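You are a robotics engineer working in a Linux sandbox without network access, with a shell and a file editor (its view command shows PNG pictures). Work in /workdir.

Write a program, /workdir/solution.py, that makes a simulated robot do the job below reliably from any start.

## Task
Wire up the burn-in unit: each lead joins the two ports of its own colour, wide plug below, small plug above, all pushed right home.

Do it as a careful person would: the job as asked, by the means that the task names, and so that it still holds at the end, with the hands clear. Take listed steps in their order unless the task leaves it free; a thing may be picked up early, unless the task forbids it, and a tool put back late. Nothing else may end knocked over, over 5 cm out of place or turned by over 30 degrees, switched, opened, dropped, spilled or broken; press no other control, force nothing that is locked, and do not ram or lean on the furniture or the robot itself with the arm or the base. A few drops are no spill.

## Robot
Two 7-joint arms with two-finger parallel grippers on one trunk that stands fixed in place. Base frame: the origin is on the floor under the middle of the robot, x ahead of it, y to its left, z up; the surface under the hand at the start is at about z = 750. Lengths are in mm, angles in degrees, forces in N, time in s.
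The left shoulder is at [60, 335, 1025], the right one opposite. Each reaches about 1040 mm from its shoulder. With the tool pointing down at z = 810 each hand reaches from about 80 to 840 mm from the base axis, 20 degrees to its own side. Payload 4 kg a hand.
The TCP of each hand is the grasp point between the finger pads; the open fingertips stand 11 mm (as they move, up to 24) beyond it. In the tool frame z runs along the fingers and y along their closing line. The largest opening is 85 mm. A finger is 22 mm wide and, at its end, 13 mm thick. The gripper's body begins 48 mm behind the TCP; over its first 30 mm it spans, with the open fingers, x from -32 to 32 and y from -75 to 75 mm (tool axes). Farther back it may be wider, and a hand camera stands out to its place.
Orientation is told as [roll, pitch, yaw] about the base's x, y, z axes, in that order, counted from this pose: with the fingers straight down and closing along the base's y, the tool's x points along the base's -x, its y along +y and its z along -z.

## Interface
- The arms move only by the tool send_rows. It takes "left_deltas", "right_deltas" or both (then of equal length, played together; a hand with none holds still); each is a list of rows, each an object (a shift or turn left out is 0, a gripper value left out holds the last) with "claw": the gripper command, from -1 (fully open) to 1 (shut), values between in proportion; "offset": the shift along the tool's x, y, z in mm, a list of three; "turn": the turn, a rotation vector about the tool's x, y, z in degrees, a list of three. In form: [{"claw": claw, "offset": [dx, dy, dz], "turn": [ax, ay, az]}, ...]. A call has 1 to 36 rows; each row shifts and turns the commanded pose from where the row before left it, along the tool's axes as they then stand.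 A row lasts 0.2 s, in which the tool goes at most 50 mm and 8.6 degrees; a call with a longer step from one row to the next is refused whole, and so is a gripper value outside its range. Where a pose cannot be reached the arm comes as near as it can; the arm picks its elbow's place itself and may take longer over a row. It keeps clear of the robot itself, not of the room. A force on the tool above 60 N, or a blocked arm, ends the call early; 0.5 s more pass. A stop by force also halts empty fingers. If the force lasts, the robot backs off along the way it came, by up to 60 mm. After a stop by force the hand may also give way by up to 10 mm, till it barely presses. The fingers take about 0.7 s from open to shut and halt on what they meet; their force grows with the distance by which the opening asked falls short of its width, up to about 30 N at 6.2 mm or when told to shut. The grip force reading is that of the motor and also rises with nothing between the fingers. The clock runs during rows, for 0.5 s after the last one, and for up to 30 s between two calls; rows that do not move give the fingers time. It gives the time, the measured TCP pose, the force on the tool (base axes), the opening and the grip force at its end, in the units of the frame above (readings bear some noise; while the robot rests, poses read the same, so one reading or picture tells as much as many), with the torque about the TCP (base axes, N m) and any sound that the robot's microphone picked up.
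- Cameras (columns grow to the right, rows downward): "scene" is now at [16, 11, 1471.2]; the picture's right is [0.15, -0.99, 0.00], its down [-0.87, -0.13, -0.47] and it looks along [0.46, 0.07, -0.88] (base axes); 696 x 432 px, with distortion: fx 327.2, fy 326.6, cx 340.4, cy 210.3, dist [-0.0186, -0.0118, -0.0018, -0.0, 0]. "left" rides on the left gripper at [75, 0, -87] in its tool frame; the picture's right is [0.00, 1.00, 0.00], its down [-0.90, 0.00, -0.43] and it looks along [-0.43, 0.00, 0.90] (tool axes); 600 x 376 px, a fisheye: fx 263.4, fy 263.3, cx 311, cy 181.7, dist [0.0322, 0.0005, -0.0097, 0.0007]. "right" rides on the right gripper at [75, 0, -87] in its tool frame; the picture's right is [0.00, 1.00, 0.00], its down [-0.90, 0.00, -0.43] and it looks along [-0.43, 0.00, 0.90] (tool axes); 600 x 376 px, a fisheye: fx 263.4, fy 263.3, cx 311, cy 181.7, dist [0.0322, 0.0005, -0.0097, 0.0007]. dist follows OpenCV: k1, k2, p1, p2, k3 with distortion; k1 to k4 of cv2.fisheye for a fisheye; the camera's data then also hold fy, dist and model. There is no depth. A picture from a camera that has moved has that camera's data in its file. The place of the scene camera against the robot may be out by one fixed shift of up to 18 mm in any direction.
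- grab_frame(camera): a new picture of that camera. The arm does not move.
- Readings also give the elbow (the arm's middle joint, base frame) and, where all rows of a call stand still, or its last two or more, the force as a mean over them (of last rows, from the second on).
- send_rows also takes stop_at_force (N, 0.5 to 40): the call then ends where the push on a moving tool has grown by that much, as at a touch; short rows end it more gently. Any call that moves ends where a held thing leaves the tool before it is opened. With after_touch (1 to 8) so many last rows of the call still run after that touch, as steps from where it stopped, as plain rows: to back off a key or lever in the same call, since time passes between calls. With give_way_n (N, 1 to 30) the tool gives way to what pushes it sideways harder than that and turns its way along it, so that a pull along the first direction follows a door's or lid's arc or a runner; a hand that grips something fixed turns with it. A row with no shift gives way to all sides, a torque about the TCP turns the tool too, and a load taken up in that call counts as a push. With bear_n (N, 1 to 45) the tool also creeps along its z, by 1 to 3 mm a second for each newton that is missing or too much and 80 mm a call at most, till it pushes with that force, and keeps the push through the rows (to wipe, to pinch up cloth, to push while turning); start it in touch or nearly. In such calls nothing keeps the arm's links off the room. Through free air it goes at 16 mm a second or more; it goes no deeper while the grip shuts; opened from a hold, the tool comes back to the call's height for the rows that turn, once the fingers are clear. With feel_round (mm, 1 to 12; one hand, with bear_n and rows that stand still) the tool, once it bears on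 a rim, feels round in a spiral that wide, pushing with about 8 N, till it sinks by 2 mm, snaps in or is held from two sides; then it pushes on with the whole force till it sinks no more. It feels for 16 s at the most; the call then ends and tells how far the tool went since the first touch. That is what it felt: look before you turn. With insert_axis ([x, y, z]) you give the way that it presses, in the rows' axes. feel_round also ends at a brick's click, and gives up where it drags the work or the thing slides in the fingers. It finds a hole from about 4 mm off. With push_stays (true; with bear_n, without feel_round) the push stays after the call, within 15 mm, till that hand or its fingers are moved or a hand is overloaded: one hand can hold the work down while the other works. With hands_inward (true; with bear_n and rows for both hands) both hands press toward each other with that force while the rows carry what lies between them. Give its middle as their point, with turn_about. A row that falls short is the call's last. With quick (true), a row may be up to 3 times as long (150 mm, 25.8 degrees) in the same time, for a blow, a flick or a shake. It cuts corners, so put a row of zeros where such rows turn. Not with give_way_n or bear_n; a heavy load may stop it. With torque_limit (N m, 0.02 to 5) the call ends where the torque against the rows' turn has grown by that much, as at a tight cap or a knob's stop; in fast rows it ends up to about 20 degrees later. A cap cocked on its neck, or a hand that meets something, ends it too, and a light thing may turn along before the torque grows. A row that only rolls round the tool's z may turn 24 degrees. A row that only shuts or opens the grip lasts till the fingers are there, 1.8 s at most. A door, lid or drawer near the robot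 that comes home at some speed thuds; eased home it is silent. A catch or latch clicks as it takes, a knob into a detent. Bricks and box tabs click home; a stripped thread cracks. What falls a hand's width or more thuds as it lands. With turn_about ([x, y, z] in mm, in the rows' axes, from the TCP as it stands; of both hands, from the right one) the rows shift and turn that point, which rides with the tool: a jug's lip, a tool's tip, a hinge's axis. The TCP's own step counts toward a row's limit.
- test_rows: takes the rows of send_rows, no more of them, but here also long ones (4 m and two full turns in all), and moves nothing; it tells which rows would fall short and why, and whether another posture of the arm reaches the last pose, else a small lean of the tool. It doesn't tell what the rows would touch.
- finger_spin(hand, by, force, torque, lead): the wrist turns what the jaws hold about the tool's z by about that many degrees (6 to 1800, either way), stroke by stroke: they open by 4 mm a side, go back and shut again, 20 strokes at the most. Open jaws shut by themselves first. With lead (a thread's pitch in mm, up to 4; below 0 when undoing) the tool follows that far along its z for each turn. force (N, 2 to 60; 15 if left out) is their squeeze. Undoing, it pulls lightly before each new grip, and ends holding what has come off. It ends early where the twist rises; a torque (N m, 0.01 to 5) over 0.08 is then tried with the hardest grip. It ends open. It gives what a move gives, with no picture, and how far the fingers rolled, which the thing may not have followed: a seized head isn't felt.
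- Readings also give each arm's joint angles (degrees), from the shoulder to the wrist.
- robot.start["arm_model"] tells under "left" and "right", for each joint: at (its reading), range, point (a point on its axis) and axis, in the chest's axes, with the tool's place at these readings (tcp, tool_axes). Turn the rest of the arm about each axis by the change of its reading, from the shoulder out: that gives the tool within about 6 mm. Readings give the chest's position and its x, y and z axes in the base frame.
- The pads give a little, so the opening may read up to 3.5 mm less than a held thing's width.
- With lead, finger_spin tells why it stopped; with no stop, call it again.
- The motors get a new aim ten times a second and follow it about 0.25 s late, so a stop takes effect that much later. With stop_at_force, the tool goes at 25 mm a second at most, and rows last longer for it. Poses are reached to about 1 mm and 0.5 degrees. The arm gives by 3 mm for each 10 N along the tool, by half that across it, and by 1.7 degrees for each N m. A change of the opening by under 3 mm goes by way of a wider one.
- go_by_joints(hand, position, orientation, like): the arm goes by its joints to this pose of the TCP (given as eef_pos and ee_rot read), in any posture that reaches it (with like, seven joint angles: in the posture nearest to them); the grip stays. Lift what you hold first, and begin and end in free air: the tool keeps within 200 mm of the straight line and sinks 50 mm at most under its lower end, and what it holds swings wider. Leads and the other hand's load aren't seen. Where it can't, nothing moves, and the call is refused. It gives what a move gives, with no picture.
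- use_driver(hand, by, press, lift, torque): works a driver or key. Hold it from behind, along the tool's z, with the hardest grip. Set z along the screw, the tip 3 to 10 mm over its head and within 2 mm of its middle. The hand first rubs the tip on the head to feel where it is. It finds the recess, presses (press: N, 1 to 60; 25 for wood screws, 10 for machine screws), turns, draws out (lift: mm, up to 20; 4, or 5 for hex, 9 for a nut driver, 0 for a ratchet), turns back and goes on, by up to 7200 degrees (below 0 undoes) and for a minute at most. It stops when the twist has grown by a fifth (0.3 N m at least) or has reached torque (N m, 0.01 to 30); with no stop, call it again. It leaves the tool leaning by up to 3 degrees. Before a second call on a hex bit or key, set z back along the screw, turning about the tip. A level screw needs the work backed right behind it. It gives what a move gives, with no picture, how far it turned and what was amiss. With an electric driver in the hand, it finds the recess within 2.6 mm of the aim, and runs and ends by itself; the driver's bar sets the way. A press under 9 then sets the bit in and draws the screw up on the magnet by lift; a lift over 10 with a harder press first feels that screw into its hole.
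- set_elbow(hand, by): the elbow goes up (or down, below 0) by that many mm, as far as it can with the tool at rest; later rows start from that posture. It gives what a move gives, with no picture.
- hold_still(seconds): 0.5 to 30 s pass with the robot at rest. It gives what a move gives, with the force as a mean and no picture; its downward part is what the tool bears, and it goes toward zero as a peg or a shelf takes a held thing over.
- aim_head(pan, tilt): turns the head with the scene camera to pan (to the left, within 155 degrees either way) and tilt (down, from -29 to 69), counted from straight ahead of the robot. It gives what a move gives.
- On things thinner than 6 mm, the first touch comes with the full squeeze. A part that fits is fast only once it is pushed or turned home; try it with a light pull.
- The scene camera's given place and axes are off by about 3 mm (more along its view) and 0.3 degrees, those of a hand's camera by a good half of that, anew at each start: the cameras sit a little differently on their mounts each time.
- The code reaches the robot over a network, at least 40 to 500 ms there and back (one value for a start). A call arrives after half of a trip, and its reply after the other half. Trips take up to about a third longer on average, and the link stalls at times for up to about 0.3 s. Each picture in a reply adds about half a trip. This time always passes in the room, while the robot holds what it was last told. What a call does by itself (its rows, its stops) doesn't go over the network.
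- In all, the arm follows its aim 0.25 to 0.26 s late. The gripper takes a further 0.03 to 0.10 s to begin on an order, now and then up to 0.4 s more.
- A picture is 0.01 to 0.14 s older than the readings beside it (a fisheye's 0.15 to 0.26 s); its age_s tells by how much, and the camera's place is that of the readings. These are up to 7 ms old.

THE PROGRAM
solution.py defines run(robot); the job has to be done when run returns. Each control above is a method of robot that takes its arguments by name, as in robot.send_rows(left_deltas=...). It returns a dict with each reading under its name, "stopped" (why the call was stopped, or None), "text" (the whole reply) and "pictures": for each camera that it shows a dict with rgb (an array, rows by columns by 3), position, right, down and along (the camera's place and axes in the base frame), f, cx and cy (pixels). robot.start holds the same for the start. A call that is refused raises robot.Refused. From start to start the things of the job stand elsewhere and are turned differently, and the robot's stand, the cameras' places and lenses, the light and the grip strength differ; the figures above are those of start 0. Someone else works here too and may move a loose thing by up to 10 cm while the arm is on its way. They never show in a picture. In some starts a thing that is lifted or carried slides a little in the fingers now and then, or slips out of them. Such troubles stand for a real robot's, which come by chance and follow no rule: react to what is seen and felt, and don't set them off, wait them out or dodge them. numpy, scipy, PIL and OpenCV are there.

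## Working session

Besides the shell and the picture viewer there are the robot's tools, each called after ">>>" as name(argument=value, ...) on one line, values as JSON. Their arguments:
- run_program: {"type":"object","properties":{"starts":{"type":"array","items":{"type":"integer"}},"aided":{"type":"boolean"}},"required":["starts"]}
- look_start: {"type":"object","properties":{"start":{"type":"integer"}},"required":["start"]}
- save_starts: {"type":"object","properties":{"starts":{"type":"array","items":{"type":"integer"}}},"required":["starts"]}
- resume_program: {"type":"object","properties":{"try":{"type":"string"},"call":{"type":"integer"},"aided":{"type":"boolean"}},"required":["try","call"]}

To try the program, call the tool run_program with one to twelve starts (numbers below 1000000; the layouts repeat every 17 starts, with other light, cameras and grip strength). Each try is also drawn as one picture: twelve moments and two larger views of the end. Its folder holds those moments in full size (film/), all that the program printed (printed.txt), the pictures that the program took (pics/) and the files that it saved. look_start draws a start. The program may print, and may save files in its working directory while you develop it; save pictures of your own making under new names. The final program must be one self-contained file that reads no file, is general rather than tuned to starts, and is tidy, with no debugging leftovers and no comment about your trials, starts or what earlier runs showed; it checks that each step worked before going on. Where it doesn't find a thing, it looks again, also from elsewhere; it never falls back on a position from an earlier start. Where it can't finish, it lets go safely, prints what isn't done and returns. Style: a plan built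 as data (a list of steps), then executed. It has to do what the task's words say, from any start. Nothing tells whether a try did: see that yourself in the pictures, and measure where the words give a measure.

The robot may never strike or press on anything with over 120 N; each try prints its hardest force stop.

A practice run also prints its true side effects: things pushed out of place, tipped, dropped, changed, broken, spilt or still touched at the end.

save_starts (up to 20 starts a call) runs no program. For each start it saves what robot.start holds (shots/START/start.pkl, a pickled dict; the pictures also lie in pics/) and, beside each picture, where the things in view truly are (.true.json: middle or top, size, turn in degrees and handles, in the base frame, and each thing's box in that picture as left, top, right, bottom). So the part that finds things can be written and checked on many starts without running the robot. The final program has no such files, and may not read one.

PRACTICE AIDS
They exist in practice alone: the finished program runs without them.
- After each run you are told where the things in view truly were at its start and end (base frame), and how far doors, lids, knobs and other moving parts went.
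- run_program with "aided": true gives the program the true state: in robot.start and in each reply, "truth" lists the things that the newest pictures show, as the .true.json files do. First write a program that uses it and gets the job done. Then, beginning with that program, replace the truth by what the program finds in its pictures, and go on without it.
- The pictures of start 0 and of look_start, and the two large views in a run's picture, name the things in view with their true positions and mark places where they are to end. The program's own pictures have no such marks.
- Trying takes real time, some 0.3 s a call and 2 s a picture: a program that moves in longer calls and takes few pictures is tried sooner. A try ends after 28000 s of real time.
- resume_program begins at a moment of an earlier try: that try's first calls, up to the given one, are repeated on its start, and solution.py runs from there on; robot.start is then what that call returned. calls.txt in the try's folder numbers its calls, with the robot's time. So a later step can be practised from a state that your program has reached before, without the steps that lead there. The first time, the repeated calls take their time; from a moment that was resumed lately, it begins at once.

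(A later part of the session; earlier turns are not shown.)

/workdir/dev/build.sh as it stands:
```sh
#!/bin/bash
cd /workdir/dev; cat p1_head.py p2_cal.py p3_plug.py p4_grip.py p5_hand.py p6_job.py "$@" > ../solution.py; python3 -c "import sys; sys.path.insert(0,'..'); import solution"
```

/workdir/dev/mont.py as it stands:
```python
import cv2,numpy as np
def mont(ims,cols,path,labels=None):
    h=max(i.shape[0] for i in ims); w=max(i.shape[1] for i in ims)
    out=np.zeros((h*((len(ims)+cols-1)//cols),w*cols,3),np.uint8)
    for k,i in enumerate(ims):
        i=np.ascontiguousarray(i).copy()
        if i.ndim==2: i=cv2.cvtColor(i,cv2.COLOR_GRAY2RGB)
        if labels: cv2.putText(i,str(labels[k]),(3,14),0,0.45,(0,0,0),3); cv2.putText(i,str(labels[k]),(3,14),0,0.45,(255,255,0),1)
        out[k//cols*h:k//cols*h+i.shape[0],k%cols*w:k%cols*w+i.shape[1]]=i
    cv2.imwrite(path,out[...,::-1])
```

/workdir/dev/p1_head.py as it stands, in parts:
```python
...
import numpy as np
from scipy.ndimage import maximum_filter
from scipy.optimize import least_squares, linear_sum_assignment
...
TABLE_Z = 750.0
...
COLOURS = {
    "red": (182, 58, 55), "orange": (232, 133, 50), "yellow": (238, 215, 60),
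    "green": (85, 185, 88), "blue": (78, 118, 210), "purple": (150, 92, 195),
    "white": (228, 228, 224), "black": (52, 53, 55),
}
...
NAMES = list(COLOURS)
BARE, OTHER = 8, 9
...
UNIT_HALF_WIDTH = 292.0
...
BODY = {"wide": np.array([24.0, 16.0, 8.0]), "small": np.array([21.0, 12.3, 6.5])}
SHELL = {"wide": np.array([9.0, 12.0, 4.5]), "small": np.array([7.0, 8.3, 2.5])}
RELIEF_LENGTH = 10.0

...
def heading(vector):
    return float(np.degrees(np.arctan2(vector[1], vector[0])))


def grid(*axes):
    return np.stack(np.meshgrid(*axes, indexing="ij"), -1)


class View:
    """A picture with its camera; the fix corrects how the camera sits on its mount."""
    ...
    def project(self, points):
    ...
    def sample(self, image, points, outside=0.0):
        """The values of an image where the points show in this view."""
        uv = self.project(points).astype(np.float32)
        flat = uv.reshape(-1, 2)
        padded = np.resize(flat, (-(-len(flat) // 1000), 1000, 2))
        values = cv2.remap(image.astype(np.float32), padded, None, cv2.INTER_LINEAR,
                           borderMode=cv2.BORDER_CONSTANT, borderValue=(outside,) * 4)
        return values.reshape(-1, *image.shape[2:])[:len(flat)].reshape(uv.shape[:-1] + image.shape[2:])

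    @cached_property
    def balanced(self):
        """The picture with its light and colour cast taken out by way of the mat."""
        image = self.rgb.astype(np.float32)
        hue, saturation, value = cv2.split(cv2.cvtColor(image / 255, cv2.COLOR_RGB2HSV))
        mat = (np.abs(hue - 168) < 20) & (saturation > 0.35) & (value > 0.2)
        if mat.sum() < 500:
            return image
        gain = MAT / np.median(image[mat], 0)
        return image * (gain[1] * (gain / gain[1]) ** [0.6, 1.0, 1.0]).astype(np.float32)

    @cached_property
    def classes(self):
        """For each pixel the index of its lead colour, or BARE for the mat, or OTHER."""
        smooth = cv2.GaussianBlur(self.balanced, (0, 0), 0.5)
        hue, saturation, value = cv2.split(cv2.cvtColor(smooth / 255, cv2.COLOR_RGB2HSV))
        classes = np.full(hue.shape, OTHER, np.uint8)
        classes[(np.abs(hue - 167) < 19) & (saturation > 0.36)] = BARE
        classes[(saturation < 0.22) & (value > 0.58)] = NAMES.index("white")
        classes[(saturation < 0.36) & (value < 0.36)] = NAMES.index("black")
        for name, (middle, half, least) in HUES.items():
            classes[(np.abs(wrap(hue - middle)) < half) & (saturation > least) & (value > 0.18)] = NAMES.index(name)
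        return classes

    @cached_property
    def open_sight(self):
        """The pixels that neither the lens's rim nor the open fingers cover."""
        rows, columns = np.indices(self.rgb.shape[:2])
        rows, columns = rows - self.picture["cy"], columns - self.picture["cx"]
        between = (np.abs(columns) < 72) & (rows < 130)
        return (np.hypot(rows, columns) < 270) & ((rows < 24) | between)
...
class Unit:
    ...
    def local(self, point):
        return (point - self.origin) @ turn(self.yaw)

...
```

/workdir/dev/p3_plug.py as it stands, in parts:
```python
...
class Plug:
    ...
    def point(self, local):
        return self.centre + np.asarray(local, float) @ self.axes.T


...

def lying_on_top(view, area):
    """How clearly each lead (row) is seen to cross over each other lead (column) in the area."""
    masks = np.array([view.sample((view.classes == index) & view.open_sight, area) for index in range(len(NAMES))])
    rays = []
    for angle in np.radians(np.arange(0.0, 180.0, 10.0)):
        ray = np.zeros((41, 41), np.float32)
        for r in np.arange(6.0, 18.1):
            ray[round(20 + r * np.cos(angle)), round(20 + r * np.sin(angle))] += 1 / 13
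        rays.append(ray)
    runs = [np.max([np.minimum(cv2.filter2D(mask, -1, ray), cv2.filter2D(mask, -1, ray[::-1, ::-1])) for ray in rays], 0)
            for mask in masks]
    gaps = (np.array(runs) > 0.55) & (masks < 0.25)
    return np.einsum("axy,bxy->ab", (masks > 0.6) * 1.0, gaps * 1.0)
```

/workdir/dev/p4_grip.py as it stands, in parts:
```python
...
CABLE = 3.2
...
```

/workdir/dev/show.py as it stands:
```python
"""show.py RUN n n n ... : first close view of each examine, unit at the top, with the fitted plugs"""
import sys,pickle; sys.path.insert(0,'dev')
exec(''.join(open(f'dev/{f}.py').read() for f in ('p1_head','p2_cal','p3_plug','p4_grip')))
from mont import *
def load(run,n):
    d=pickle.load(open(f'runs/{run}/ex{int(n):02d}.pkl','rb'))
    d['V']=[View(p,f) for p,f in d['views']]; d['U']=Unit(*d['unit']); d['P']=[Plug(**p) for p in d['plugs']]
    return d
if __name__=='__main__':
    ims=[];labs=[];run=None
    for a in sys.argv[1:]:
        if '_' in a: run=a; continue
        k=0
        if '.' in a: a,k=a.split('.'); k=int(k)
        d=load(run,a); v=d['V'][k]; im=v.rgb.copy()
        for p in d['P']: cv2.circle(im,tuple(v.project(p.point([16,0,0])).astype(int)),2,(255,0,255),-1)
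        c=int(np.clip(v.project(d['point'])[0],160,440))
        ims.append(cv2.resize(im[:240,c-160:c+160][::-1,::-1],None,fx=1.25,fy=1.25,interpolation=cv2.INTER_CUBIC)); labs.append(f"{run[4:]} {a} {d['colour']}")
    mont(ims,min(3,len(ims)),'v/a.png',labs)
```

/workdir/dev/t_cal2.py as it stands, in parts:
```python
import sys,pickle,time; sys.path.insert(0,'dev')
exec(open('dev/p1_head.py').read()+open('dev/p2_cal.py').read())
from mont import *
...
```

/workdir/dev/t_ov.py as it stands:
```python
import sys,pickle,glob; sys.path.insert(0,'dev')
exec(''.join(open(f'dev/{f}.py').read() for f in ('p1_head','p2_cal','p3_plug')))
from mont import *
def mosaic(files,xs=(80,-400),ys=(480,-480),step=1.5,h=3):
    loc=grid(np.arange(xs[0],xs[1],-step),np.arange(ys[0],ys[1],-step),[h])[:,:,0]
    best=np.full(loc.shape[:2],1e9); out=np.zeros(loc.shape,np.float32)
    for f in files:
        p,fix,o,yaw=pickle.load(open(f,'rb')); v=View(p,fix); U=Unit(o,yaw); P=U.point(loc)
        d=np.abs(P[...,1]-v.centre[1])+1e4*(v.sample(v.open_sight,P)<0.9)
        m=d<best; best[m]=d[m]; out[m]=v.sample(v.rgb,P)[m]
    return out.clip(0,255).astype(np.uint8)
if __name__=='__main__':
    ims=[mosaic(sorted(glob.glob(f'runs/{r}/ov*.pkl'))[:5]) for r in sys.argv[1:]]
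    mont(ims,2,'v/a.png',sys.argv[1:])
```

>>> run_program(starts=[26,27,28,29,30,31,32,33])

```text
start 26: the program ran to its end; ended at 117 s after 62 calls; force stops 0; side effects: none; picture: runs/016_start26/film.png
truly, at the start (base frame, mm): red test lead middle [429.0, 263.0, 752.0]; red wide plug middle [539.0, 289.0, 754.0], turned -87.0 degrees; red small plug middle [541.0, 249.0, 753.0], turned -87.0 degrees; black test lead middle [431.0, 187.0, 752.0]; black wide plug middle [542.0, 211.0, 754.0], turned -88.0 degrees; black small plug middle [544.0, 171.0, 753.0], turned -88.0 degrees; white test lead middle [403.0, 121.0, 752.0]; white wide plug middle [513.0, 93.0, 754.0], turned -114.0 degrees; white small plug middle [497.0, 56.0, 753.0], turned -114.0 degrees; orange test lead middle [377.0, -76.0, 753.0]; orange wide plug middle [478.0, -26.0, 754.0], turned -72.0 degrees; orange small plug middle [488.0, -55.0, 754.0], turned -72.0 degrees; yellow test lead middle [437.0, -109.0, 753.0]; yellow wide plug middle [548.0, -93.0, 754.0], turned -91.0 degrees; yellow small plug middle [548.0, -133.0, 753.0], turned -91.0 degrees; purple test lead middle [445.0, -189.0, 752.0]
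truly, at the end (base frame, mm): red test lead middle [429.0, 263.0, 752.0]; red wide plug middle [539.0, 289.0, 754.0], turned -87.0 degrees; red small plug middle [541.0, 249.0, 753.0], turned -87.0 degrees; black test lead middle [431.0, 187.0, 752.0]; black wide plug middle [542.0, 211.0, 754.0], turned -88.0 degrees; black small plug middle [544.0, 171.0, 753.0], turned -88.0 degrees; white test lead middle [403.0, 121.0, 752.0]; white wide plug middle [513.0, 93.0, 754.0], turned -114.0 degrees; white small plug middle [497.0, 56.0, 753.0], turned -114.0 degrees; orange test lead middle [377.0, -76.0, 753.0]; orange wide plug middle [478.0, -26.0, 754.0], turned -72.0 degrees; orange small plug middle [488.0, -55.0, 754.0], turned -72.0 degrees; yellow test lead middle [437.0, -109.0, 753.0]; yellow wide plug middle [548.0, -93.0, 754.0], turned -91.0 degrees; yellow small plug middle [548.0, -133.0, 753.0], turned -91.0 degrees; purple test lead middle [445.0, -189.0, 752.0]

start 27: the program ran to its end; ended at 129 s after 62 calls; force stops 0; side effects: none; picture: runs/016_start27/film.png
truly, at the start (base frame, mm): red test lead middle [320.0, 282.0, 752.0]; red wide plug middle [432.0, 296.0, 754.0], turned -93.0 degrees; red small plug middle [430.0, 256.0, 753.0], turned -93.0 degrees; black test lead middle [329.0, 210.0, 752.0]; black wide plug middle [443.0, 204.0, 754.0], turned -103.0 degrees; black small plug middle [434.0, 165.0, 753.0], turned -103.0 degrees; white test lead middle [267.0, 44.0, 752.0]; white wide plug middle [370.0, 91.0, 754.0], turned -76.0 degrees; white small plug middle [380.0, 53.0, 753.0], turned -76.0 degrees; orange test lead middle [339.0, 7.0, 752.0]; orange wide plug middle [440.0, 64.0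, 754.0], turned -82.0 degrees; orange small plug middle [446.0, 24.0, 753.0], turned -82.0 degrees; yellow test lead middle [307.0, -105.0, 752.0]; yellow wide plug middle [420.0, -97.0, 754.0], turned -96.0 degrees; yellow small plug middle [416.0, -136.0, 753.0], turned -96.0 degrees; purple test lead middle [290.0, -213.0, 752.0]
truly, at the end (base frame, mm): red test lead middle [320.0, 282.0, 752.0]; red wide plug middle [432.0, 296.0, 754.0], turned -93.0 degrees; red small plug middle [430.0, 256.0, 753.0], turned -93.0 degrees; black test lead middle [329.0, 210.0, 752.0]; black wide plug middle [443.0, 204.0, 754.0], turned -103.0 degrees; black small plug middle [434.0, 165.0, 753.0], turned -103.0 degrees; white test lead middle [267.0, 44.0, 752.0]; white wide plug middle [370.0, 91.0, 754.0], turned -76.0 degrees; white small plug middle [380.0, 53.0, 753.0], turned -76.0 degrees; orange test lead middle [339.0, 7.0, 752.0]; orange wide plug middle [440.0, 64.0, 754.0], turned -82.0 degrees; orange small plug middle [446.0, 24.0, 753.0], turned -82.0 degrees; yellow test lead middle [307.0, -105.0, 752.0]; yellow wide plug middle [420.0, -97.0, 754.0], turned -96.0 degrees; yellow small plug middle [416.0, -136.0, 753.0], turned -96.0 degrees; purple test lead middle [290.0, -213.0, 752.0]

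start 28: the program ran to its end; ended at 122 s after 62 calls; force stops 0; side effects: none; picture: runs/016_start28/film.png
truly, at the start (base frame, mm): red test lead middle [318.0, 389.0, 752.0]; red wide plug middle [429.0, 409.0, 754.0], turned -90.0 degrees; red small plug middle [429.0, 369.0, 753.0], turned -90.0 degrees; black test lead middle [273.0, 246.0, 754.0]; black wide plug middle [363.0, 316.0, 754.0], turned -63.0 degrees; black small plug middle [382.0, 280.0, 754.0], turned -63.0 degrees; white test lead middle [336.0, 280.0, 752.0]; white wide plug middle [449.0, 294.0, 754.0], turned -92.0 degrees; white small plug middle [446.0, 254.0, 753.0], turned -93.0 degrees; orange test lead middle [305.0, 191.0, 752.0]; orange wide plug middle [415.0, 164.0, 754.0], turned -111.0 degrees; orange small plug middle [398.0, 128.0, 753.0], turned -116.0 degrees; yellow test lead middle [282.0, 79.0, 752.0]; yellow wide plug middle [395.0, 77.0, 754.0], turned -101.0 degrees; yellow small plug middle [388.0, 38.0, 753.0], turned -101.0 degrees; purple test lead middle [303.0, -84.0, 752.0]
truly, at the end (base frame, mm): red test lead middle [318.0, 389.0, 752.0]; red wide plug middle [429.0, 409.0, 754.0], turned -90.0 degrees; red small plug middle [429.0, 369.0, 753.0], turned -90.0 degrees; black test lead middle [273.0, 246.0, 754.0]; black wide plug middle [363.0, 316.0, 754.0], turned -63.0 degrees; black small plug middle [382.0, 280.0, 754.0], turned -63.0 degrees; white test lead middle [336.0, 280.0, 752.0]; white wide plug middle [449.0, 294.0, 754.0], turned -92.0 degrees; white small plug middle [446.0, 254.0, 753.0], turned -93.0 degrees; orange test lead middle [305.0, 191.0, 752.0]; orange wide plug middle [415.0, 164.0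, 754.0], turned -111.0 degrees; orange small plug middle [398.0, 128.0, 753.0], turned -116.0 degrees; yellow test lead middle [282.0, 79.0, 752.0]; yellow wide plug middle [395.0, 77.0, 754.0], turned -101.0 degrees; yellow small plug middle [388.0, 38.0, 753.0], turned -101.0 degrees; purple test lead middle [303.0, -84.0, 752.0]

start 29: the program ran to its end; ended at 229 s after 119 calls; force stops 0; side effects: none; picture: runs/016_start29/film.png
truly, at the start (base frame, mm): red test lead middle [300.0, 234.0, 752.0]; red wide plug middle [410.0, 261.0, 754.0], turned -86.0 degrees; red small plug middle [413.0, 221.0, 753.0], turned -86.0 degrees; black test lead middle [379.0, 285.0, 753.0]; black wide plug middle [492.0, 279.0, 754.0], turned -106.0 degrees; black small plug middle [481.0, 240.0, 753.0], turned -106.0 degrees; white test lead middle [313.0, 132.0, 752.0]; white wide plug middle [415.0, 182.0, 754.0], turned -74.0 degrees; white small plug middle [426.0, 144.0, 753.0], turned -74.0 degrees; orange test lead middle [375.0, 53.0, 752.0]; orange wide plug middle [479.0, 98.0, 754.0], turned -77.0 degrees; orange small plug middle [488.0, 60.0, 753.0], turned -77.0 degrees; yellow test lead middle [366.0, -17.0, 752.0]; yellow wide plug middle [477.0, 4.0, 754.0], turned -89.0 degrees; yellow small plug middle [478.0, -36.0, 753.0], turned -89.0 degrees; purple test lead middle [377.0, -134.0, 752.0]
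truly, at the end (base frame, mm): red test lead middle [411.0, 237.0, 758.0]; red wide plug middle [530.0, 215.0, 782.0], turned -90.0 degrees; red small plug middle [486.0, 169.0, 753.0], turned -113.0 degrees; black test lead middle [376.0, 273.0, 753.0]; black wide plug middle [492.0, 278.0, 754.0], turned -99.0 degrees; black small plug middle [478.0, 240.0, 753.0], turned -98.0 degrees; white test lead middle [313.0, 132.0, 752.0]; white wide plug middle [415.0, 182.0, 754.0], turned -74.0 degrees; white small plug middle [426.0, 144.0, 753.0], turned -74.0 degrees; orange test lead middle [375.0, 53.0, 752.0]; orange wide plug middle [479.0, 98.0, 754.0], turned -77.0 degrees; orange small plug middle [488.0, 60.0, 753.0], turned -77.0 degrees; yellow test lead middle [366.0, -17.0, 752.0]; yellow wide plug middle [477.0, 4.0, 754.0], turned -89.0 degrees; yellow small plug middle [478.0, -36.0, 753.0], turned -89.0 degrees; purple test lead middle [377.0, -134.0, 752.0]

start 30: the program ran to its end; ended at 188 s after 117 calls; force stops 0; side effects: none; picture: runs/016_start30/film.png
truly, at the start (base frame, mm): red test lead middle [309.0, 301.0, 752.0]; red wide plug middle [396.0, 373.0, 754.0], turned -61.0 degrees; red small plug middle [416.0, 338.0, 753.0], turned -61.0 degrees; black test lead middle [285.0, 203.0, 752.0]; black wide plug middle [403.0, 215.0, 754.0], turned -96.0 degrees; black small plug middle [387.0, 166.0, 754.0], turned -89.0 degrees; white test lead middle [367.0, 178.0, 752.0]; white wide plug middle [477.0, 205.0, 754.0], turned -88.0 degrees; white small plug middle [480.0, 163.0, 753.0], turned -85.0 degrees; orange test lead middle [358.0, 65.0, 753.0]; orange wide plug middle [469.0, 88.0, 754.0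], turned -84.0 degrees; orange small plug middle [470.0, 49.0, 753.0], turned -90.0 degrees; yellow test lead middle [356.0, 16.0, 753.0]; yellow wide plug middle [467.0, 25.0, 754.0], turned -103.0 degrees; yellow small plug middle [465.0, -25.0, 753.0], turned -95.0 degrees; purple test lead middle [301.0, -27.0, 753.0]
truly, at the end (base frame, mm): red test lead middle [415.0, 214.0, 762.0]; red wide plug middle [529.0, 215.0, 782.0], turned -90.0 degrees; red small plug middle [427.0, 331.0, 753.0], turned -3.0 degrees; black test lead middle [285.0, 204.0, 752.0]; black wide plug middle [403.0, 215.0, 754.0], turned -96.0 degrees; black small plug middle [387.0, 166.0, 753.0], turned -89.0 degrees; white test lead middle [367.0, 178.0, 752.0]; white wide plug middle [477.0, 205.0, 754.0], turned -88.0 degrees; white small plug middle [480.0, 163.0, 753.0], turned -85.0 degrees; orange test lead middle [358.0, 65.0, 753.0]; orange wide plug middle [469.0, 88.0, 754.0], turned -84.0 degrees; orange small plug middle [470.0, 49.0, 753.0], turned -90.0 degrees; yellow test lead middle [356.0, 16.0, 753.0]; yellow wide plug middle [467.0, 25.0, 754.0], turned -103.0 degrees; yellow small plug middle [465.0, -25.0, 753.0], turned -95.0 degrees; purple test lead middle [301.0, -27.0, 753.0]

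start 31: the program ran to its end; ended at 117 s after 63 calls; force stops 0; side effects: none; picture: runs/016_start31/film.png
truly, at the start (base frame, mm): red test lead middle [278.0, 171.0, 752.0]; red wide plug middle [387.0, 201.0, 754.0], turned -85.0 degrees; red small plug middle [391.0, 161.0, 753.0], turned -85.0 degrees; black test lead middle [202.0, -11.0, 750.0]; black wide plug middle [312.0, 18.0, 754.0], turned -85.0 degrees; black small plug middle [315.0, -22.0, 753.0], turned -85.0 degrees; white test lead middle [336.0, 34.0, 753.0]; white wide plug middle [449.0, 36.0, 754.0], turned -101.0 degrees; white small plug middle [441.0, -4.0, 753.0], turned -101.0 degrees; orange test lead middle [319.0, -81.0, 754.0]; orange wide plug middle [426.0, -44.0, 754.0], turned -88.0 degrees; orange small plug middle [433.0, -80.0, 753.0], turned -81.0 degrees; yellow test lead middle [328.0, -111.0, 753.0]; yellow wide plug middle [438.0, -142.0, 754.0], turned -112.0 degrees; yellow small plug middle [419.0, -177.0, 753.0], turned -116.0 degrees; purple test lead middle [293.0, -280.0, 752.0]
truly, at the end (base frame, mm): red test lead middle [278.0, 171.0, 752.0]; red wide plug middle [387.0, 201.0, 754.0], turned -85.0 degrees; red small plug middle [391.0, 161.0, 753.0], turned -85.0 degrees; black test lead middle [202.0, -11.0, 750.0]; black wide plug middle [312.0, 18.0, 754.0], turned -85.0 degrees; black small plug middle [315.0, -22.0, 753.0], turned -85.0 degrees; white test lead middle [336.0, 34.0, 753.0]; white wide plug middle [449.0, 36.0, 754.0], turned -101.0 degrees; white small plug middle [441.0, -4.0, 753.0], turned -101.0 degrees; orange test lead middle [319.0, -81.0, 754.0]; orange wide plug middle [426.0, -44.0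, 754.0], turned -88.0 degrees; orange small plug middle [433.0, -80.0, 753.0], turned -81.0 degrees; yellow test lead middle [328.0, -111.0, 753.0]; yellow wide plug middle [438.0, -142.0, 754.0], turned -112.0 degrees; yellow small plug middle [419.0, -177.0, 753.0], turned -116.0 degrees; purple test lead middle [293.0, -280.0, 752.0]

start 32: the program ran to its end; ended at 123 s after 62 calls; force stops 0; side effects: none; picture: runs/016_start32/film.png
truly, at the start (base frame, mm): red test lead middle [374.0, 323.0, 752.0]; red wide plug middle [484.0, 348.0, 754.0], turned -87.0 degrees; red small plug middle [487.0, 308.0, 753.0], turned -87.0 degrees; black test lead middle [369.0, 243.0, 752.0]; black wide plug middle [478.0, 213.0, 754.0], turned -116.0 degrees; black small plug middle [461.0, 177.0, 753.0], turned -116.0 degrees; white test lead middle [352.0, 106.0, 752.0]; white wide plug middle [463.0, 129.0, 754.0], turned -89.0 degrees; white small plug middle [464.0, 89.0, 753.0], turned -89.0 degrees; orange test lead middle [321.0, -27.0, 752.0]; orange wide plug middle [432.0, -9.0, 754.0], turned -91.0 degrees; orange small plug middle [432.0, -49.0, 753.0], turned -91.0 degrees; yellow test lead middle [386.0, -94.0, 752.0]; yellow wide plug middle [489.0, -47.0, 754.0], turned -75.0 degrees; yellow small plug middle [499.0, -85.0, 753.0], turned -75.0 degrees; purple test lead middle [352.0, -156.0, 752.0]
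truly, at the end (base frame, mm): red test lead middle [374.0, 323.0, 752.0]; red wide plug middle [484.0, 348.0, 754.0], turned -87.0 degrees; red small plug middle [487.0, 308.0, 753.0], turned -87.0 degrees; black test lead middle [369.0, 243.0, 752.0]; black wide plug middle [478.0, 213.0, 754.0], turned -116.0 degrees; black small plug middle [461.0, 177.0, 753.0], turned -116.0 degrees; white test lead middle [352.0, 106.0, 752.0]; white wide plug middle [463.0, 129.0, 754.0], turned -89.0 degrees; white small plug middle [464.0, 89.0, 753.0], turned -89.0 degrees; orange test lead middle [321.0, -27.0, 752.0]; orange wide plug middle [432.0, -9.0, 754.0], turned -91.0 degrees; orange small plug middle [432.0, -49.0, 753.0], turned -91.0 degrees; yellow test lead middle [386.0, -94.0, 752.0]; yellow wide plug middle [489.0, -47.0, 754.0], turned -75.0 degrees; yellow small plug middle [499.0, -85.0, 753.0], turned -75.0 degrees; purple test lead middle [352.0, -156.0, 752.0]

start 33: the program ran to its end; ended at 112 s after 62 calls; force stops 0; side effects: none; picture: runs/016_start33/film.png
truly, at the start (base frame, mm): red test lead middle [405.0, 295.0, 752.0]; red wide plug middle [518.0, 285.0, 754.0], turned -105.0 degrees; red small plug middle [507.0, 246.0, 753.0], turned -105.0 degrees; black test lead middle [367.0, 192.0, 752.0]; black wide plug middle [480.0, 181.0, 754.0], turned -106.0 degrees; black small plug middle [470.0, 143.0, 753.0], turned -106.0 degrees; white test lead middle [383.0, 117.0, 752.0]; white wide plug middle [495.0, 100.0, 754.0], turned -109.0 degrees; white small plug middle [482.0, 62.0, 753.0], turned -109.0 degrees; orange test lead middle [385.0, 14.0, 752.0]; orange wide plug middle [496.0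, -9.0, 754.0], turned -112.0 degrees; orange small plug middle [481.0, -46.0, 753.0], turned -112.0 degrees; yellow test lead middle [378.0, -120.0, 752.0]; yellow wide plug middle [479.0, -96.0, 754.0], turned -70.0 degrees; yellow small plug middle [493.0, -134.0, 753.0], turned -70.0 degrees; purple test lead middle [321.0, -160.0, 752.0]
truly, at the end (base frame, mm): red test lead middle [405.0, 295.0, 752.0]; red wide plug middle [518.0, 285.0, 754.0], turned -105.0 degrees; red small plug middle [507.0, 246.0, 753.0], turned -105.0 degrees; black test lead middle [367.0, 192.0, 752.0]; black wide plug middle [480.0, 181.0, 754.0], turned -106.0 degrees; black small plug middle [470.0, 143.0, 753.0], turned -106.0 degrees; white test lead middle [383.0, 117.0, 752.0]; white wide plug middle [495.0, 100.0, 754.0], turned -109.0 degrees; white small plug middle [482.0, 62.0, 753.0], turned -109.0 degrees; orange test lead middle [385.0, 14.0, 752.0]; orange wide plug middle [496.0, -9.0, 754.0], turned -112.0 degrees; orange small plug middle [481.0, -46.0, 753.0], turned -112.0 degrees; yellow test lead middle [378.0, -120.0, 752.0]; yellow wide plug middle [479.0, -96.0, 754.0], turned -70.0 degrees; yellow small plug middle [493.0, -134.0, 753.0], turned -70.0 degrees; purple test lead middle [321.0, -160.0, 752.0]
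```

```bash
cd /workdir; for r in 015_start22 015_start24 016_start30; do grep pull runs/$r/log.txt | cut -c1-90; done; cat > dev/t_ov2.py <<'E'
import sys; sys.path.insert(0,'dev')
from t_ov import *
def mos(files,xs=(30,-350),ys=(410,-420),step=1.3,h=3):
    loc=grid(np.arange(xs[0],xs[1],-step),np.arange(ys[0],ys[1],-step),[h])[:,:,0]
    best=np.full(loc.shape[:2],1e9); out=np.zeros(loc.shape,np.float32)
    for f in files:
        p,fix,o,yaw=pickle.load(open(f,'rb')); v=View(p,fix); U=Unit(o,yaw); P=U.point(loc)
        uv=v.project(P)
        d=np.abs(P[...,1]-v.centre[1])+0.3*np.abs(P[...,0]-v.centre[0]-40)+1e4*(v.sample(v.open_sight,P)<0.9)
        m=d<best; best[m]=d[m]; out[m]=v.sample(v.balanced,P)[m]
    return out.clip(0,255).astype(np.uint8)
if __name__=='__main__':
  rs=sorted(glob.glob('runs/015_*'))+sorted(glob.glob('runs/016_*'))
  ims=[mos(sorted(glob.glob(r+'/ov*.pkl'))[:12]) for r in rs]
  labs=[int(r[-2:])%17 for r in rs]
  mont(ims[:9],2,'v/a.png',labs[:9]); mont(ims[9:],2,'v/b.png',labs[9:])
E
python3 dev/t_ov2.py
```

```text
[99 159s] pull wide (0.8,0.5,0.8) (0.8,-0.5,0.9)  w 16.0
[100 160s] pull wide (0.7,0.5,0.7) (2.9,-0.7,-0.3)  w 16.0
[101 162s] pull wide (0.7,0.5,0.7) (3.0,-0.8,0.4)  w 16.0
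[102 163s] pull wide (0.7,0.5,0.7) (2.8,-1.0,0.1)  w 16.0
[103 165s] pull wide (0.7,0.5,0.7) (4.9,-1.0,0.1)  w 16.0
[104 166s] pull wide (0.7,0.5,0.7) (4.6,-1.1,0.0)  w 16.0
[105 168s] pull wide (0.6,0.5,0.6) (6.6,-1.2,0.2)  w 16.0
[106 169s] pull wide (0.6,0.5,0.6) (6.4,-1.5,-0.1)  w 16.0
[107 170s] pull wide (0.5,0.5,0.6) (8.0,-1.4,0.1)  w 16.0
[108 172s] pull wide (0.3,0.5,0.6) (10.1,-0.7,0.1)  w 16.0
[109 173s] pull wide (-0.1,0.9,0.5) (10.2,-1.7,-0.5)  w 16.0
[110 175s] pull wide (-0.5,0.9,0.5) (9.9,-1.8,0.0)  w 16.0
[111 176s] pull wide (-0.5,0.9,0.5) (9.4,-1.5,0.2)  w 16.0
[112 178s] pull wide (-1.7,1.2,0.5) (9.9,-2.3,-0.2)  w 16.0
[113 179s] pull wide (-1.7,1.2,0.5) (9.7,-1.3,0.1)  w 16.0
[114 180s] pull wide (-2.1,1.2,0.5) (10.1,-0.3,-1.6)  w 16.0
[121 190s] pull small (-0.2,-0.2,1.4) (2.6,-0.6,0.2)  w 12.4
[122 192s] pull small (-0.2,-0.2,1.4) (2.7,-0.5,0.0)  w 12.4
[123 193s] pull small (-0.2,-0.3,1.3) (2.4,-0.4,1.3)  w 12.4
[124 194s] pull small (-0.3,-0.3,1.3) (5.2,-0.6,0.1)  w 12.4
[125 196s] pull small (-0.3,-0.3,1.3) (5.3,-0.7,-0.1)  w 12.4
[126 197s] pull small (-0.3,-0.3,1.3) (5.0,-0.6,-0.1)  w 12.4
[127 198s] pull small (-0.4,-0.3,1.3) (6.9,-0.5,0.0)  w 12.4
[128 200s] pull small (-1.0,0.1,1.0) (8.2,-0.5,0.1)  w 12.4
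[129 201s] pull small (-1.7,-0.0,1.2) (8.1,-0.4,-0.0)  w 12.4
[130 202s] pull small (-1.7,-0.0,1.2) (8.0,-0.3,0.2)  w 12.4
[131 204s] pull small (-2.3,0.2,1.2) (8.0,-0.5,-0.3)  w 12.4
[132 205s] pull small (-3.0,-0.2,1.4) (7.8,-0.3,-0.1)  w 12.4
[133 207s] pull small (-7.4,-0.0,1.3) (0.1,-0.1,0.8) heard: pop w 12.4
[95 160s] pull wide (0.5,0.2,-0.2) (-0.3,-0.6,0.1)  w 15.9
[96 161s] pull wide (0.4,0.2,-0.2) (2.1,-0.6,0.2)  w 15.9
[97 163s] pull wide (0.4,0.2,-0.2) (2.3,-0.7,-0.2)  w 15.9
[98 164s] pull wide (0.3,0.2,-0.2) (4.0,-0.8,0.2)  w 15.9
[99 165s] pull wide (0.3,0.2,-0.2) (4.3,-0.8,0.0)  w 15.9
[100 167s] pull wide (0.3,0.2,-0.3) (6.4,-0.9,0.1)  w 15.9
[101 168s] pull wide (0.3,0.2,-0.3) (6.6,-1.1,-0.2)  w 15.9
[102 170s] pull wide (0.2,0.2,-0.3) (8.3,-1.0,0.0)  w 15.9
[103 171s] pull wide (0.2,0.2,-0.3) (7.8,-1.0,0.2)  w 15.9
[104 172s] pull wide (0.0,0.2,-0.3) (10.0,-1.1,-0.1)  w 15.9
[105 174s] pull wide (0.0,0.2,-0.3) (9.7,-1.3,0.0)  w 15.9
[106 175s] pull wide (-1.4,0.4,-0.3) (9.7,-0.9,-0.3)  w 15.9
[107 177s] pull wide (-1.4,0.4,-0.3) (9.5,-0.8,-0.0)  w 15.9
[108 178s] pull wide (-1.4,0.4,-0.3) (9.7,-1.1,-0.1)  w 15.9
[109 179s] pull wide (-1.7,0.4,-0.3) (9.8,-1.2,-0.2)  w 15.9
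[110 181s] pull wide (-2.6,0.2,-0.3) (10.1,-1.1,0.1)  w 15.9
```

View /workdir/v/a.png

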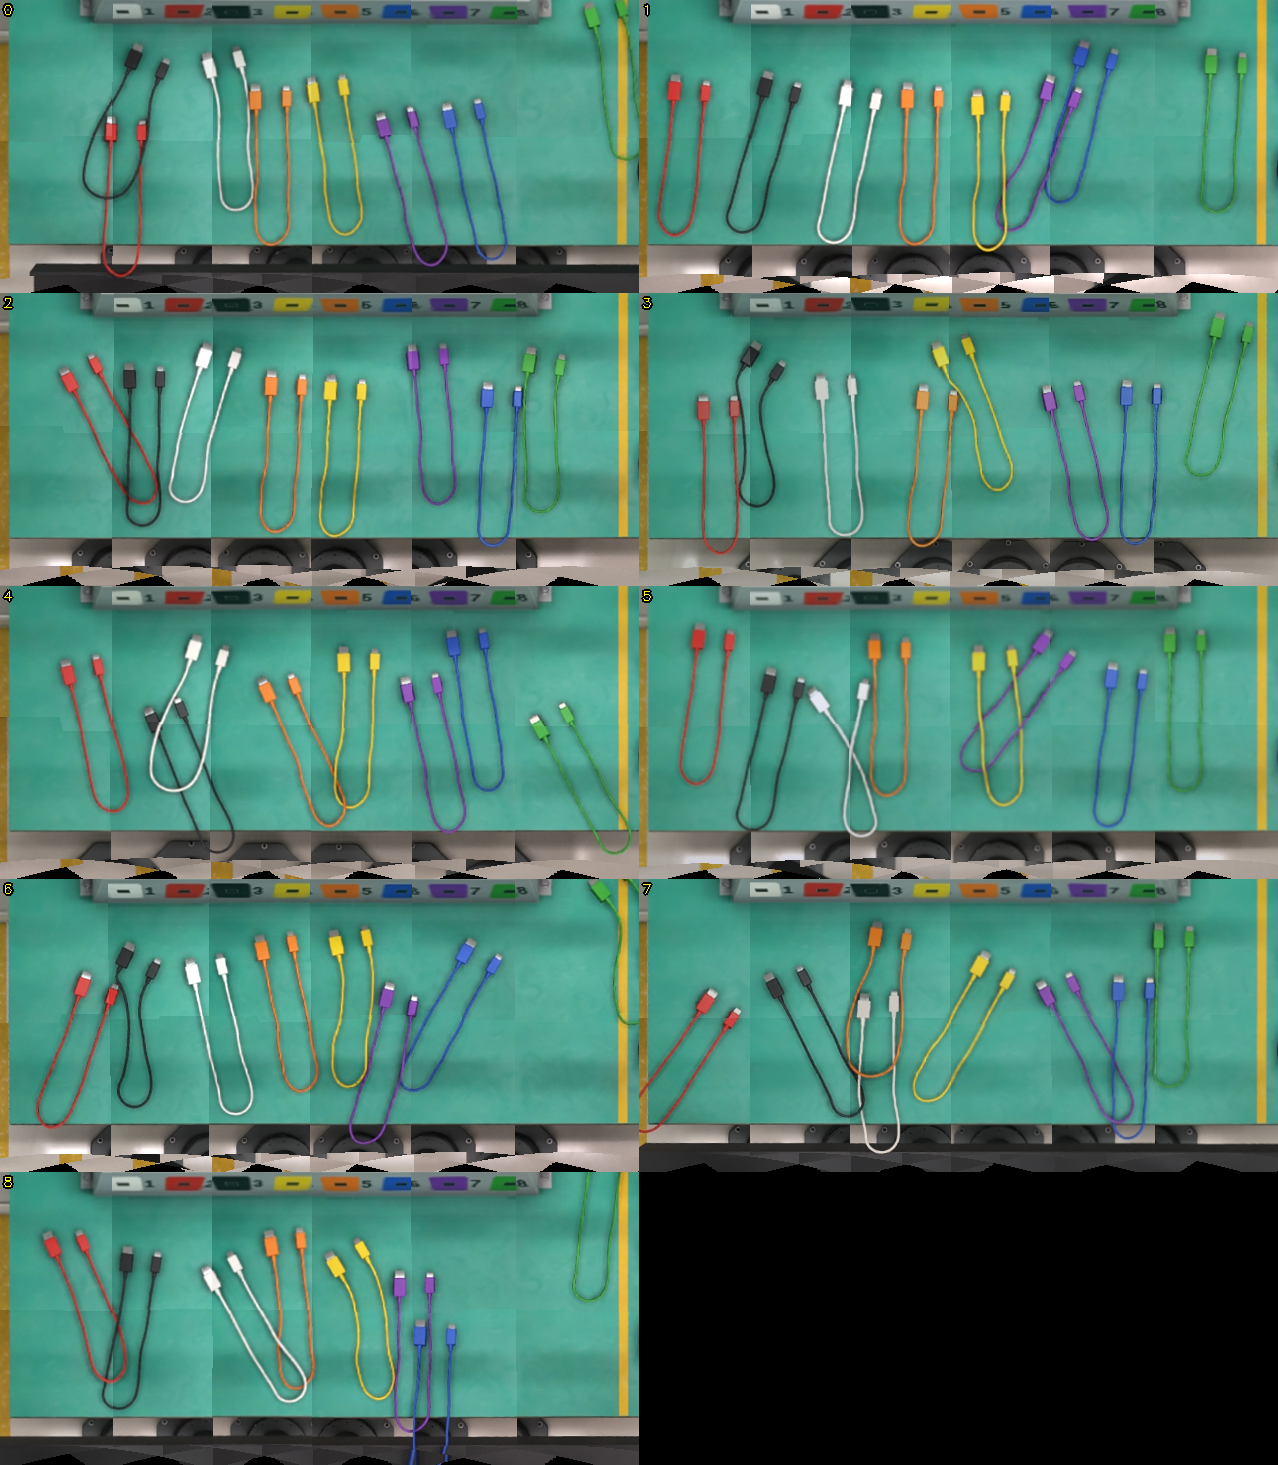

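View /workdir/v/b.png

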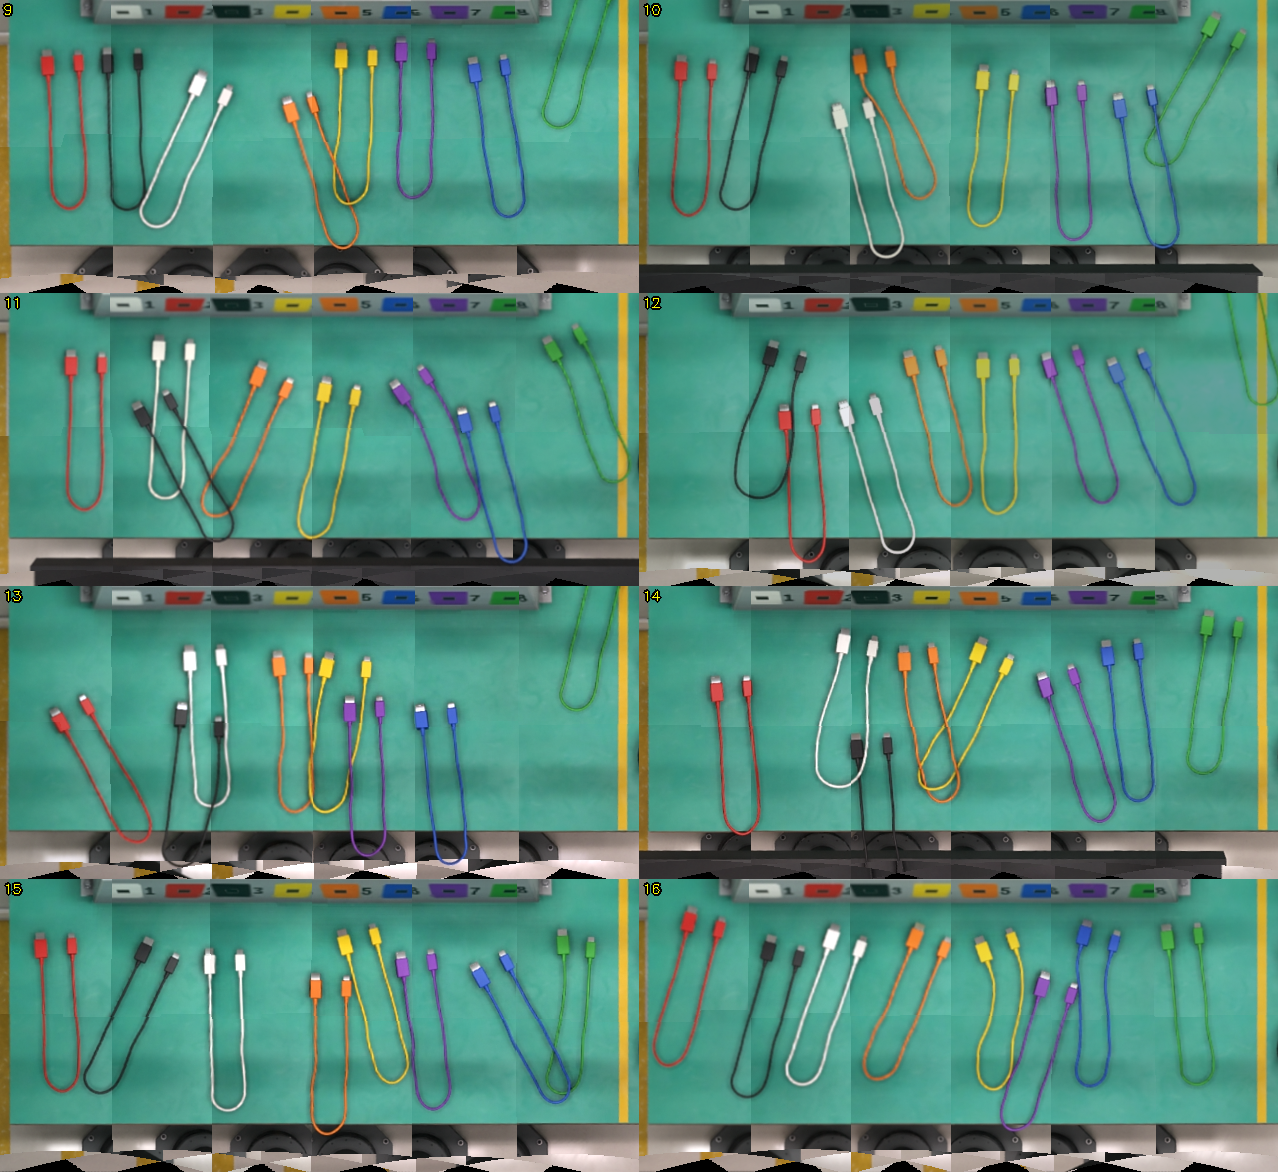

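```bash
cd /workdir; mkdir -p dev/v2 && cp dev/p*.py dev/v2/; python3 - <<'E'
s=open('dev/p1_head.py').read()
s=s.replace('''    @cached_property
    def open_sight(self):''','''    @cached_property
    def ink(self):
        """How each pixel differs from the background around it."""
        smooth = cv2.GaussianBlur(self.balanced, (0, 0), 0.6)
        return smooth - cv2.medianBlur(smooth.clip(0, 255).astype(np.uint8), 35)

    @cached_property
    def strands(self):
        """For each lead colour the share that it has in each pixel; this finds thin cables too."""
        rows, columns = np.nonzero((np.linalg.norm(self.ink, axis=2) > 14) & self.open_sight)
        ink = self.ink[rows, columns]
        behind = cv2.GaussianBlur(self.balanced, (0, 0), 0.6)[rows, columns] - ink
        shades = np.array([0.55, 0.7, 0.85, 1.0, 1.12], np.float32)[:, None]
        full = (np.array(list(COLOURS.values()), np.float32)[:, None] * shades)[:, :, None] - behind
        share = ((full * ink).sum(-1) / ((full * full).sum(-1) + 1)).clip(0, 1)
        miss = np.linalg.norm(ink - share[..., None] * full, axis=-1) + 6 * np.abs(shades - 0.85)
        colour, shade = np.divmod(miss.reshape(-1, len(ink)).argmin(0), len(shades))
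        strands = np.zeros((len(NAMES), *self.rgb.shape[:2]), np.float32)
        strands[colour, rows, columns] = share[colour, shade, np.arange(len(ink))]
        return strands

    @cached_property
    def open_sight(self):''')
open('dev/p1_head.py','w').write(s)
s=open('dev/p3_plug.py').read()
s=s[:s.index('def lying_on_top')].rstrip()+'\n'
open('dev/p3_plug.py','w').write(s)
E
cat > dev/p3_cable.py <<'E'


# ---------------------------------------------------------------- the cables

CELL, STRIDE = 1.5, 4.0


class Chart:
    """What lies around a place: the last view gives the colours, the others give the heights."""

    def __init__(self, views, unit, middle, half):
        self.eye = views[-1].centre
        steps = np.arange(-half, half, CELL)
        self.corner = np.array([middle[0] - half, middle[1] - half, TABLE_Z])
        plane = [middle[0], middle[1], TABLE_Z] + grid(steps, steps, [0.0])[:, :, 0]
        self.shares = np.array([views[-1].sample(strand, plane) for strand in views[-1].strands])
        self.shares[NAMES.index("black")] = (1.25 * self.shares[NAMES.index("black")] - 0.25).clip(0)
        self.heights = self.match_heights(views, plane)

        marked = self.shares.sum(0) > 0.4
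        covered = views[-1].sample((views[-1].classes != BARE) & views[-1].open_sight, plane) > 0.5
        big = cv2.morphologyEx(covered.astype(np.uint8), cv2.MORPH_OPEN, np.ones((15, 15))) > 0
        thick = cv2.morphologyEx(marked.astype(np.uint8), cv2.MORPH_OPEN, np.ones((5, 5))) > 0
        points = self.lifted(plane, np.where(big, 8.0, self.heights))
        x, y, z = np.moveaxis(unit.local(points), -1, 0)
        keep = (marked | big) & ~(thick & (z < 2.5)) & ((x < -6.0) | (np.abs(y) > UNIT_HALF_WIDTH + 20.0))
        self.points = points[keep]
        self.colours = np.where(big, OTHER, self.shares.argmax(0))[keep]
        self.bulky = (thick | big)[keep]

    def lifted(self, points, heights):
        """Points of the table, moved up their lines of sight to these heights."""
        return points + (self.eye - points) * (np.asarray(heights) / (self.eye[2] - TABLE_Z))[..., None]

    def match_heights(self, views, plane):
        levels = np.concatenate([np.arange(0.0, 12.0, 2.0), np.arange(12.0, 100.0, 3.5)])
        wanted = views[-1].sample(views[-1].ink, plane)
        size = np.abs(wanted).sum(-1)
        costs = []
        for level in levels:
            points, cost = self.lifted(plane, level), np.zeros_like(size)
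            for view in views[:-1]:
                seen = view.sample(np.where(view.open_sight[..., None], view.ink, np.nan), points, np.nan)
                miss = np.minimum(np.abs(seen - wanted).sum(-1), size)
                cost += np.where(np.isnan(miss), 0.6 * size, miss)
            costs.append(cv2.GaussianBlur(cost + size * (0.002 * abs(level - 2.0)), (0, 0), 1.8))
        return levels[np.argmin(costs, 0)]

    def at(self, image, points):
        cells = np.moveaxis((points - self.corner)[..., :2] / CELL, -1, 0)
        return map_coordinates(image, cells, order=1)

    def trace(self, plug, length):
        """The plug's cable, as points STRIDE apart from the back of its body, as far as it can be followed."""
        own = cv2.GaussianBlur(self.shares[NAMES.index(plug.colour)], (0, 0), 0.6)
        evidence = np.maximum(np.tanh(2.5 * own), 0.45 * np.tanh(2.5 * self.shares.sum(0)))
        root, tail = (self.eye + (point - self.eye) * (self.eye[2] - TABLE_Z) / (self.eye[2] - point[2])
                      for point in plug.point([[-BODY[plug.kind][0] / 2 - back, 0.0, 0.0] for back in (0.0, 10.0)]))
        bends = np.radians([-28.0, -17.0, -8.0, 0.0, 8.0, 17.0, 28.0])
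        paths, angles, scores = root[None, None], np.radians([heading(tail - root)]), np.zeros(1)
        for _ in range(int(length / STRIDE)):
            angles = (angles[:, None] + bends).ravel()
            steps = STRIDE * np.stack([np.cos(angles), np.sin(angles), 0 * angles], 1)
            ends = np.repeat(paths[:, -1], len(bends), 0) + steps
            scores = ((scores[:, None] - 2.0 * bends ** 2).ravel()
                      + 0.5 * (self.at(evidence, ends) + self.at(evidence, ends - steps / 2)))
            order = np.argsort(-scores)
            states = np.rint(np.column_stack([ends[order, :2] / 1.5, angles[order] / 0.2]))
            best = order[np.sort(np.unique(states, axis=0, return_index=True)[1])[:300]]
            paths = np.concatenate([paths[best // len(bends)], ends[best, None]], 1)
            angles, scores = angles[best], scores[best]
        found = self.at(own, paths[0]) > 0.2
        found[:3] = True
        steps = np.flatnonzero(found)
        last = steps[np.argmax(np.append(np.diff(steps), 99) > 9)]
        heights = np.interp(np.arange(last + 1), steps, self.at(self.heights, paths[0][steps]))
        return self.lifted(paths[0][:last + 1], median_filter(heights, 5, mode="nearest").clip(CABLE / 2))
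E
sed -i 's/from scipy.ndimage import maximum_filter/from scipy.ndimage import map_coordinates, maximum_filter, median_filter/; s/^RELIEF_LENGTH = 10.0/RELIEF_LENGTH = 10.0\nCABLE, CABLE_LENGTH = 3.2, 355.0  # its thickness, and its length from body to body/' dev/p1_head.py
sed -i '/^CABLE = 3.2/d' dev/p4_grip.py
sed -i "s/('p1_head','p2_cal','p3_plug','p4_grip')/('p1_head','p2_cal','p3_plug','p3_cable','p4_grip')/" dev/show.py
sed -i 's/p3_plug.py/p3_plug.py p3_cable.py/' dev/build.sh
cat > dev/t_ch.py <<'E'
import sys,time; sys.path.insert(0,'dev')
from show import *
ims=[];labs=[]
def draw(d,ch,traces):
    v=d['V'][-1]; im=cv2.resize(v.rgb,None,fx=2,fy=2,interpolation=cv2.INTER_CUBIC); im2=(im*0.35).astype(np.uint8)
    col=cv2.applyColorMap(((ch.points[:,2]-750)*4).clip(0,255).astype(np.uint8)[:,None],cv2.COLORMAP_TURBO)[:,0,::-1]
    for p,c,b in zip(v.project(ch.points)*2+.5,col,ch.bulky): cv2.circle(im2,tuple(p.astype(int)),1 if b else 2,c.tolist(),-1)
    for t in traces:
        for p in v.project(t)*2+.5: cv2.circle(im,tuple(p.astype(int)),2,(255,0,255),-1)
    c=int(np.clip(v.project(d['point'])[0],140,460))*2
    return [cv2.resize(i[:480,c-280:c+280][::-1,::-1],None,fx=.7,fy=.7,interpolation=cv2.INTER_AREA) for i in (im,im2)]
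if __name__=='__main__':
  for a in sys.argv[1:]:
    if '_' in a: run=a; continue
    d=load(run,a); t=time.time(); ch=Chart(d['V'],d['U'],d['point']-[40,0,0],120); t1=time.time()
    tr=[ch.trace(p,130) for p in d['P']]; print(a,'%.1f %.1f'%(t1-t,time.time()-t1),[np.round(x[::4,2]-750).astype(int).tolist() for x in tr])
    ims+=draw(d,ch,tr); labs+=[a,'']
  mont(ims,4,'v/a.png',labs)
E
python3 dev/t_ch.py 013_start0 7 16 013_start4 10 11 013_start13 7 1 013_start1 6 013_start16 2
```

```text
7 1.9 0.1 [[6, 4, 4, 4, 2, 2, 2, 2, 2], [6, 4, 4, 2, 2, 2, 2, 2, 2]]
16 0.6 0.1 [[4, 4, 2, 2, 14, 19, 2, 2, 2]]
10 0.6 0.2 [[6, 6, 4, 4, 4, 2, 3, 2, 2], [6, 8, 6, 6, 4, 2, 2, 2, 2]]
11 0.8 0.1 [[6, 3, 28, 22, 6, 2, 2, 2, 2]]
7 0.7 0.1 [[7, 4, 4, 4, 4, 3, 2, 2, 2], [8, 6, 6, 6, 6, 4, 4, 2, 2]]
1 0.9 0.2 [[6, 6, 5, 2, 2, 2, 2, 2, 2], [5, 2, 2, 2, 2, 2, 2, 2, 2]]
6 1.0 0.1 [[8, 10, 10, 8, 7, 3, 2, 2, 2]]
2 0.7 0.1 [[4, 4, 6, 6, 15, 6, 8, 2, 2], [6, 6, 4, 4, 4, 7, 14]]
```

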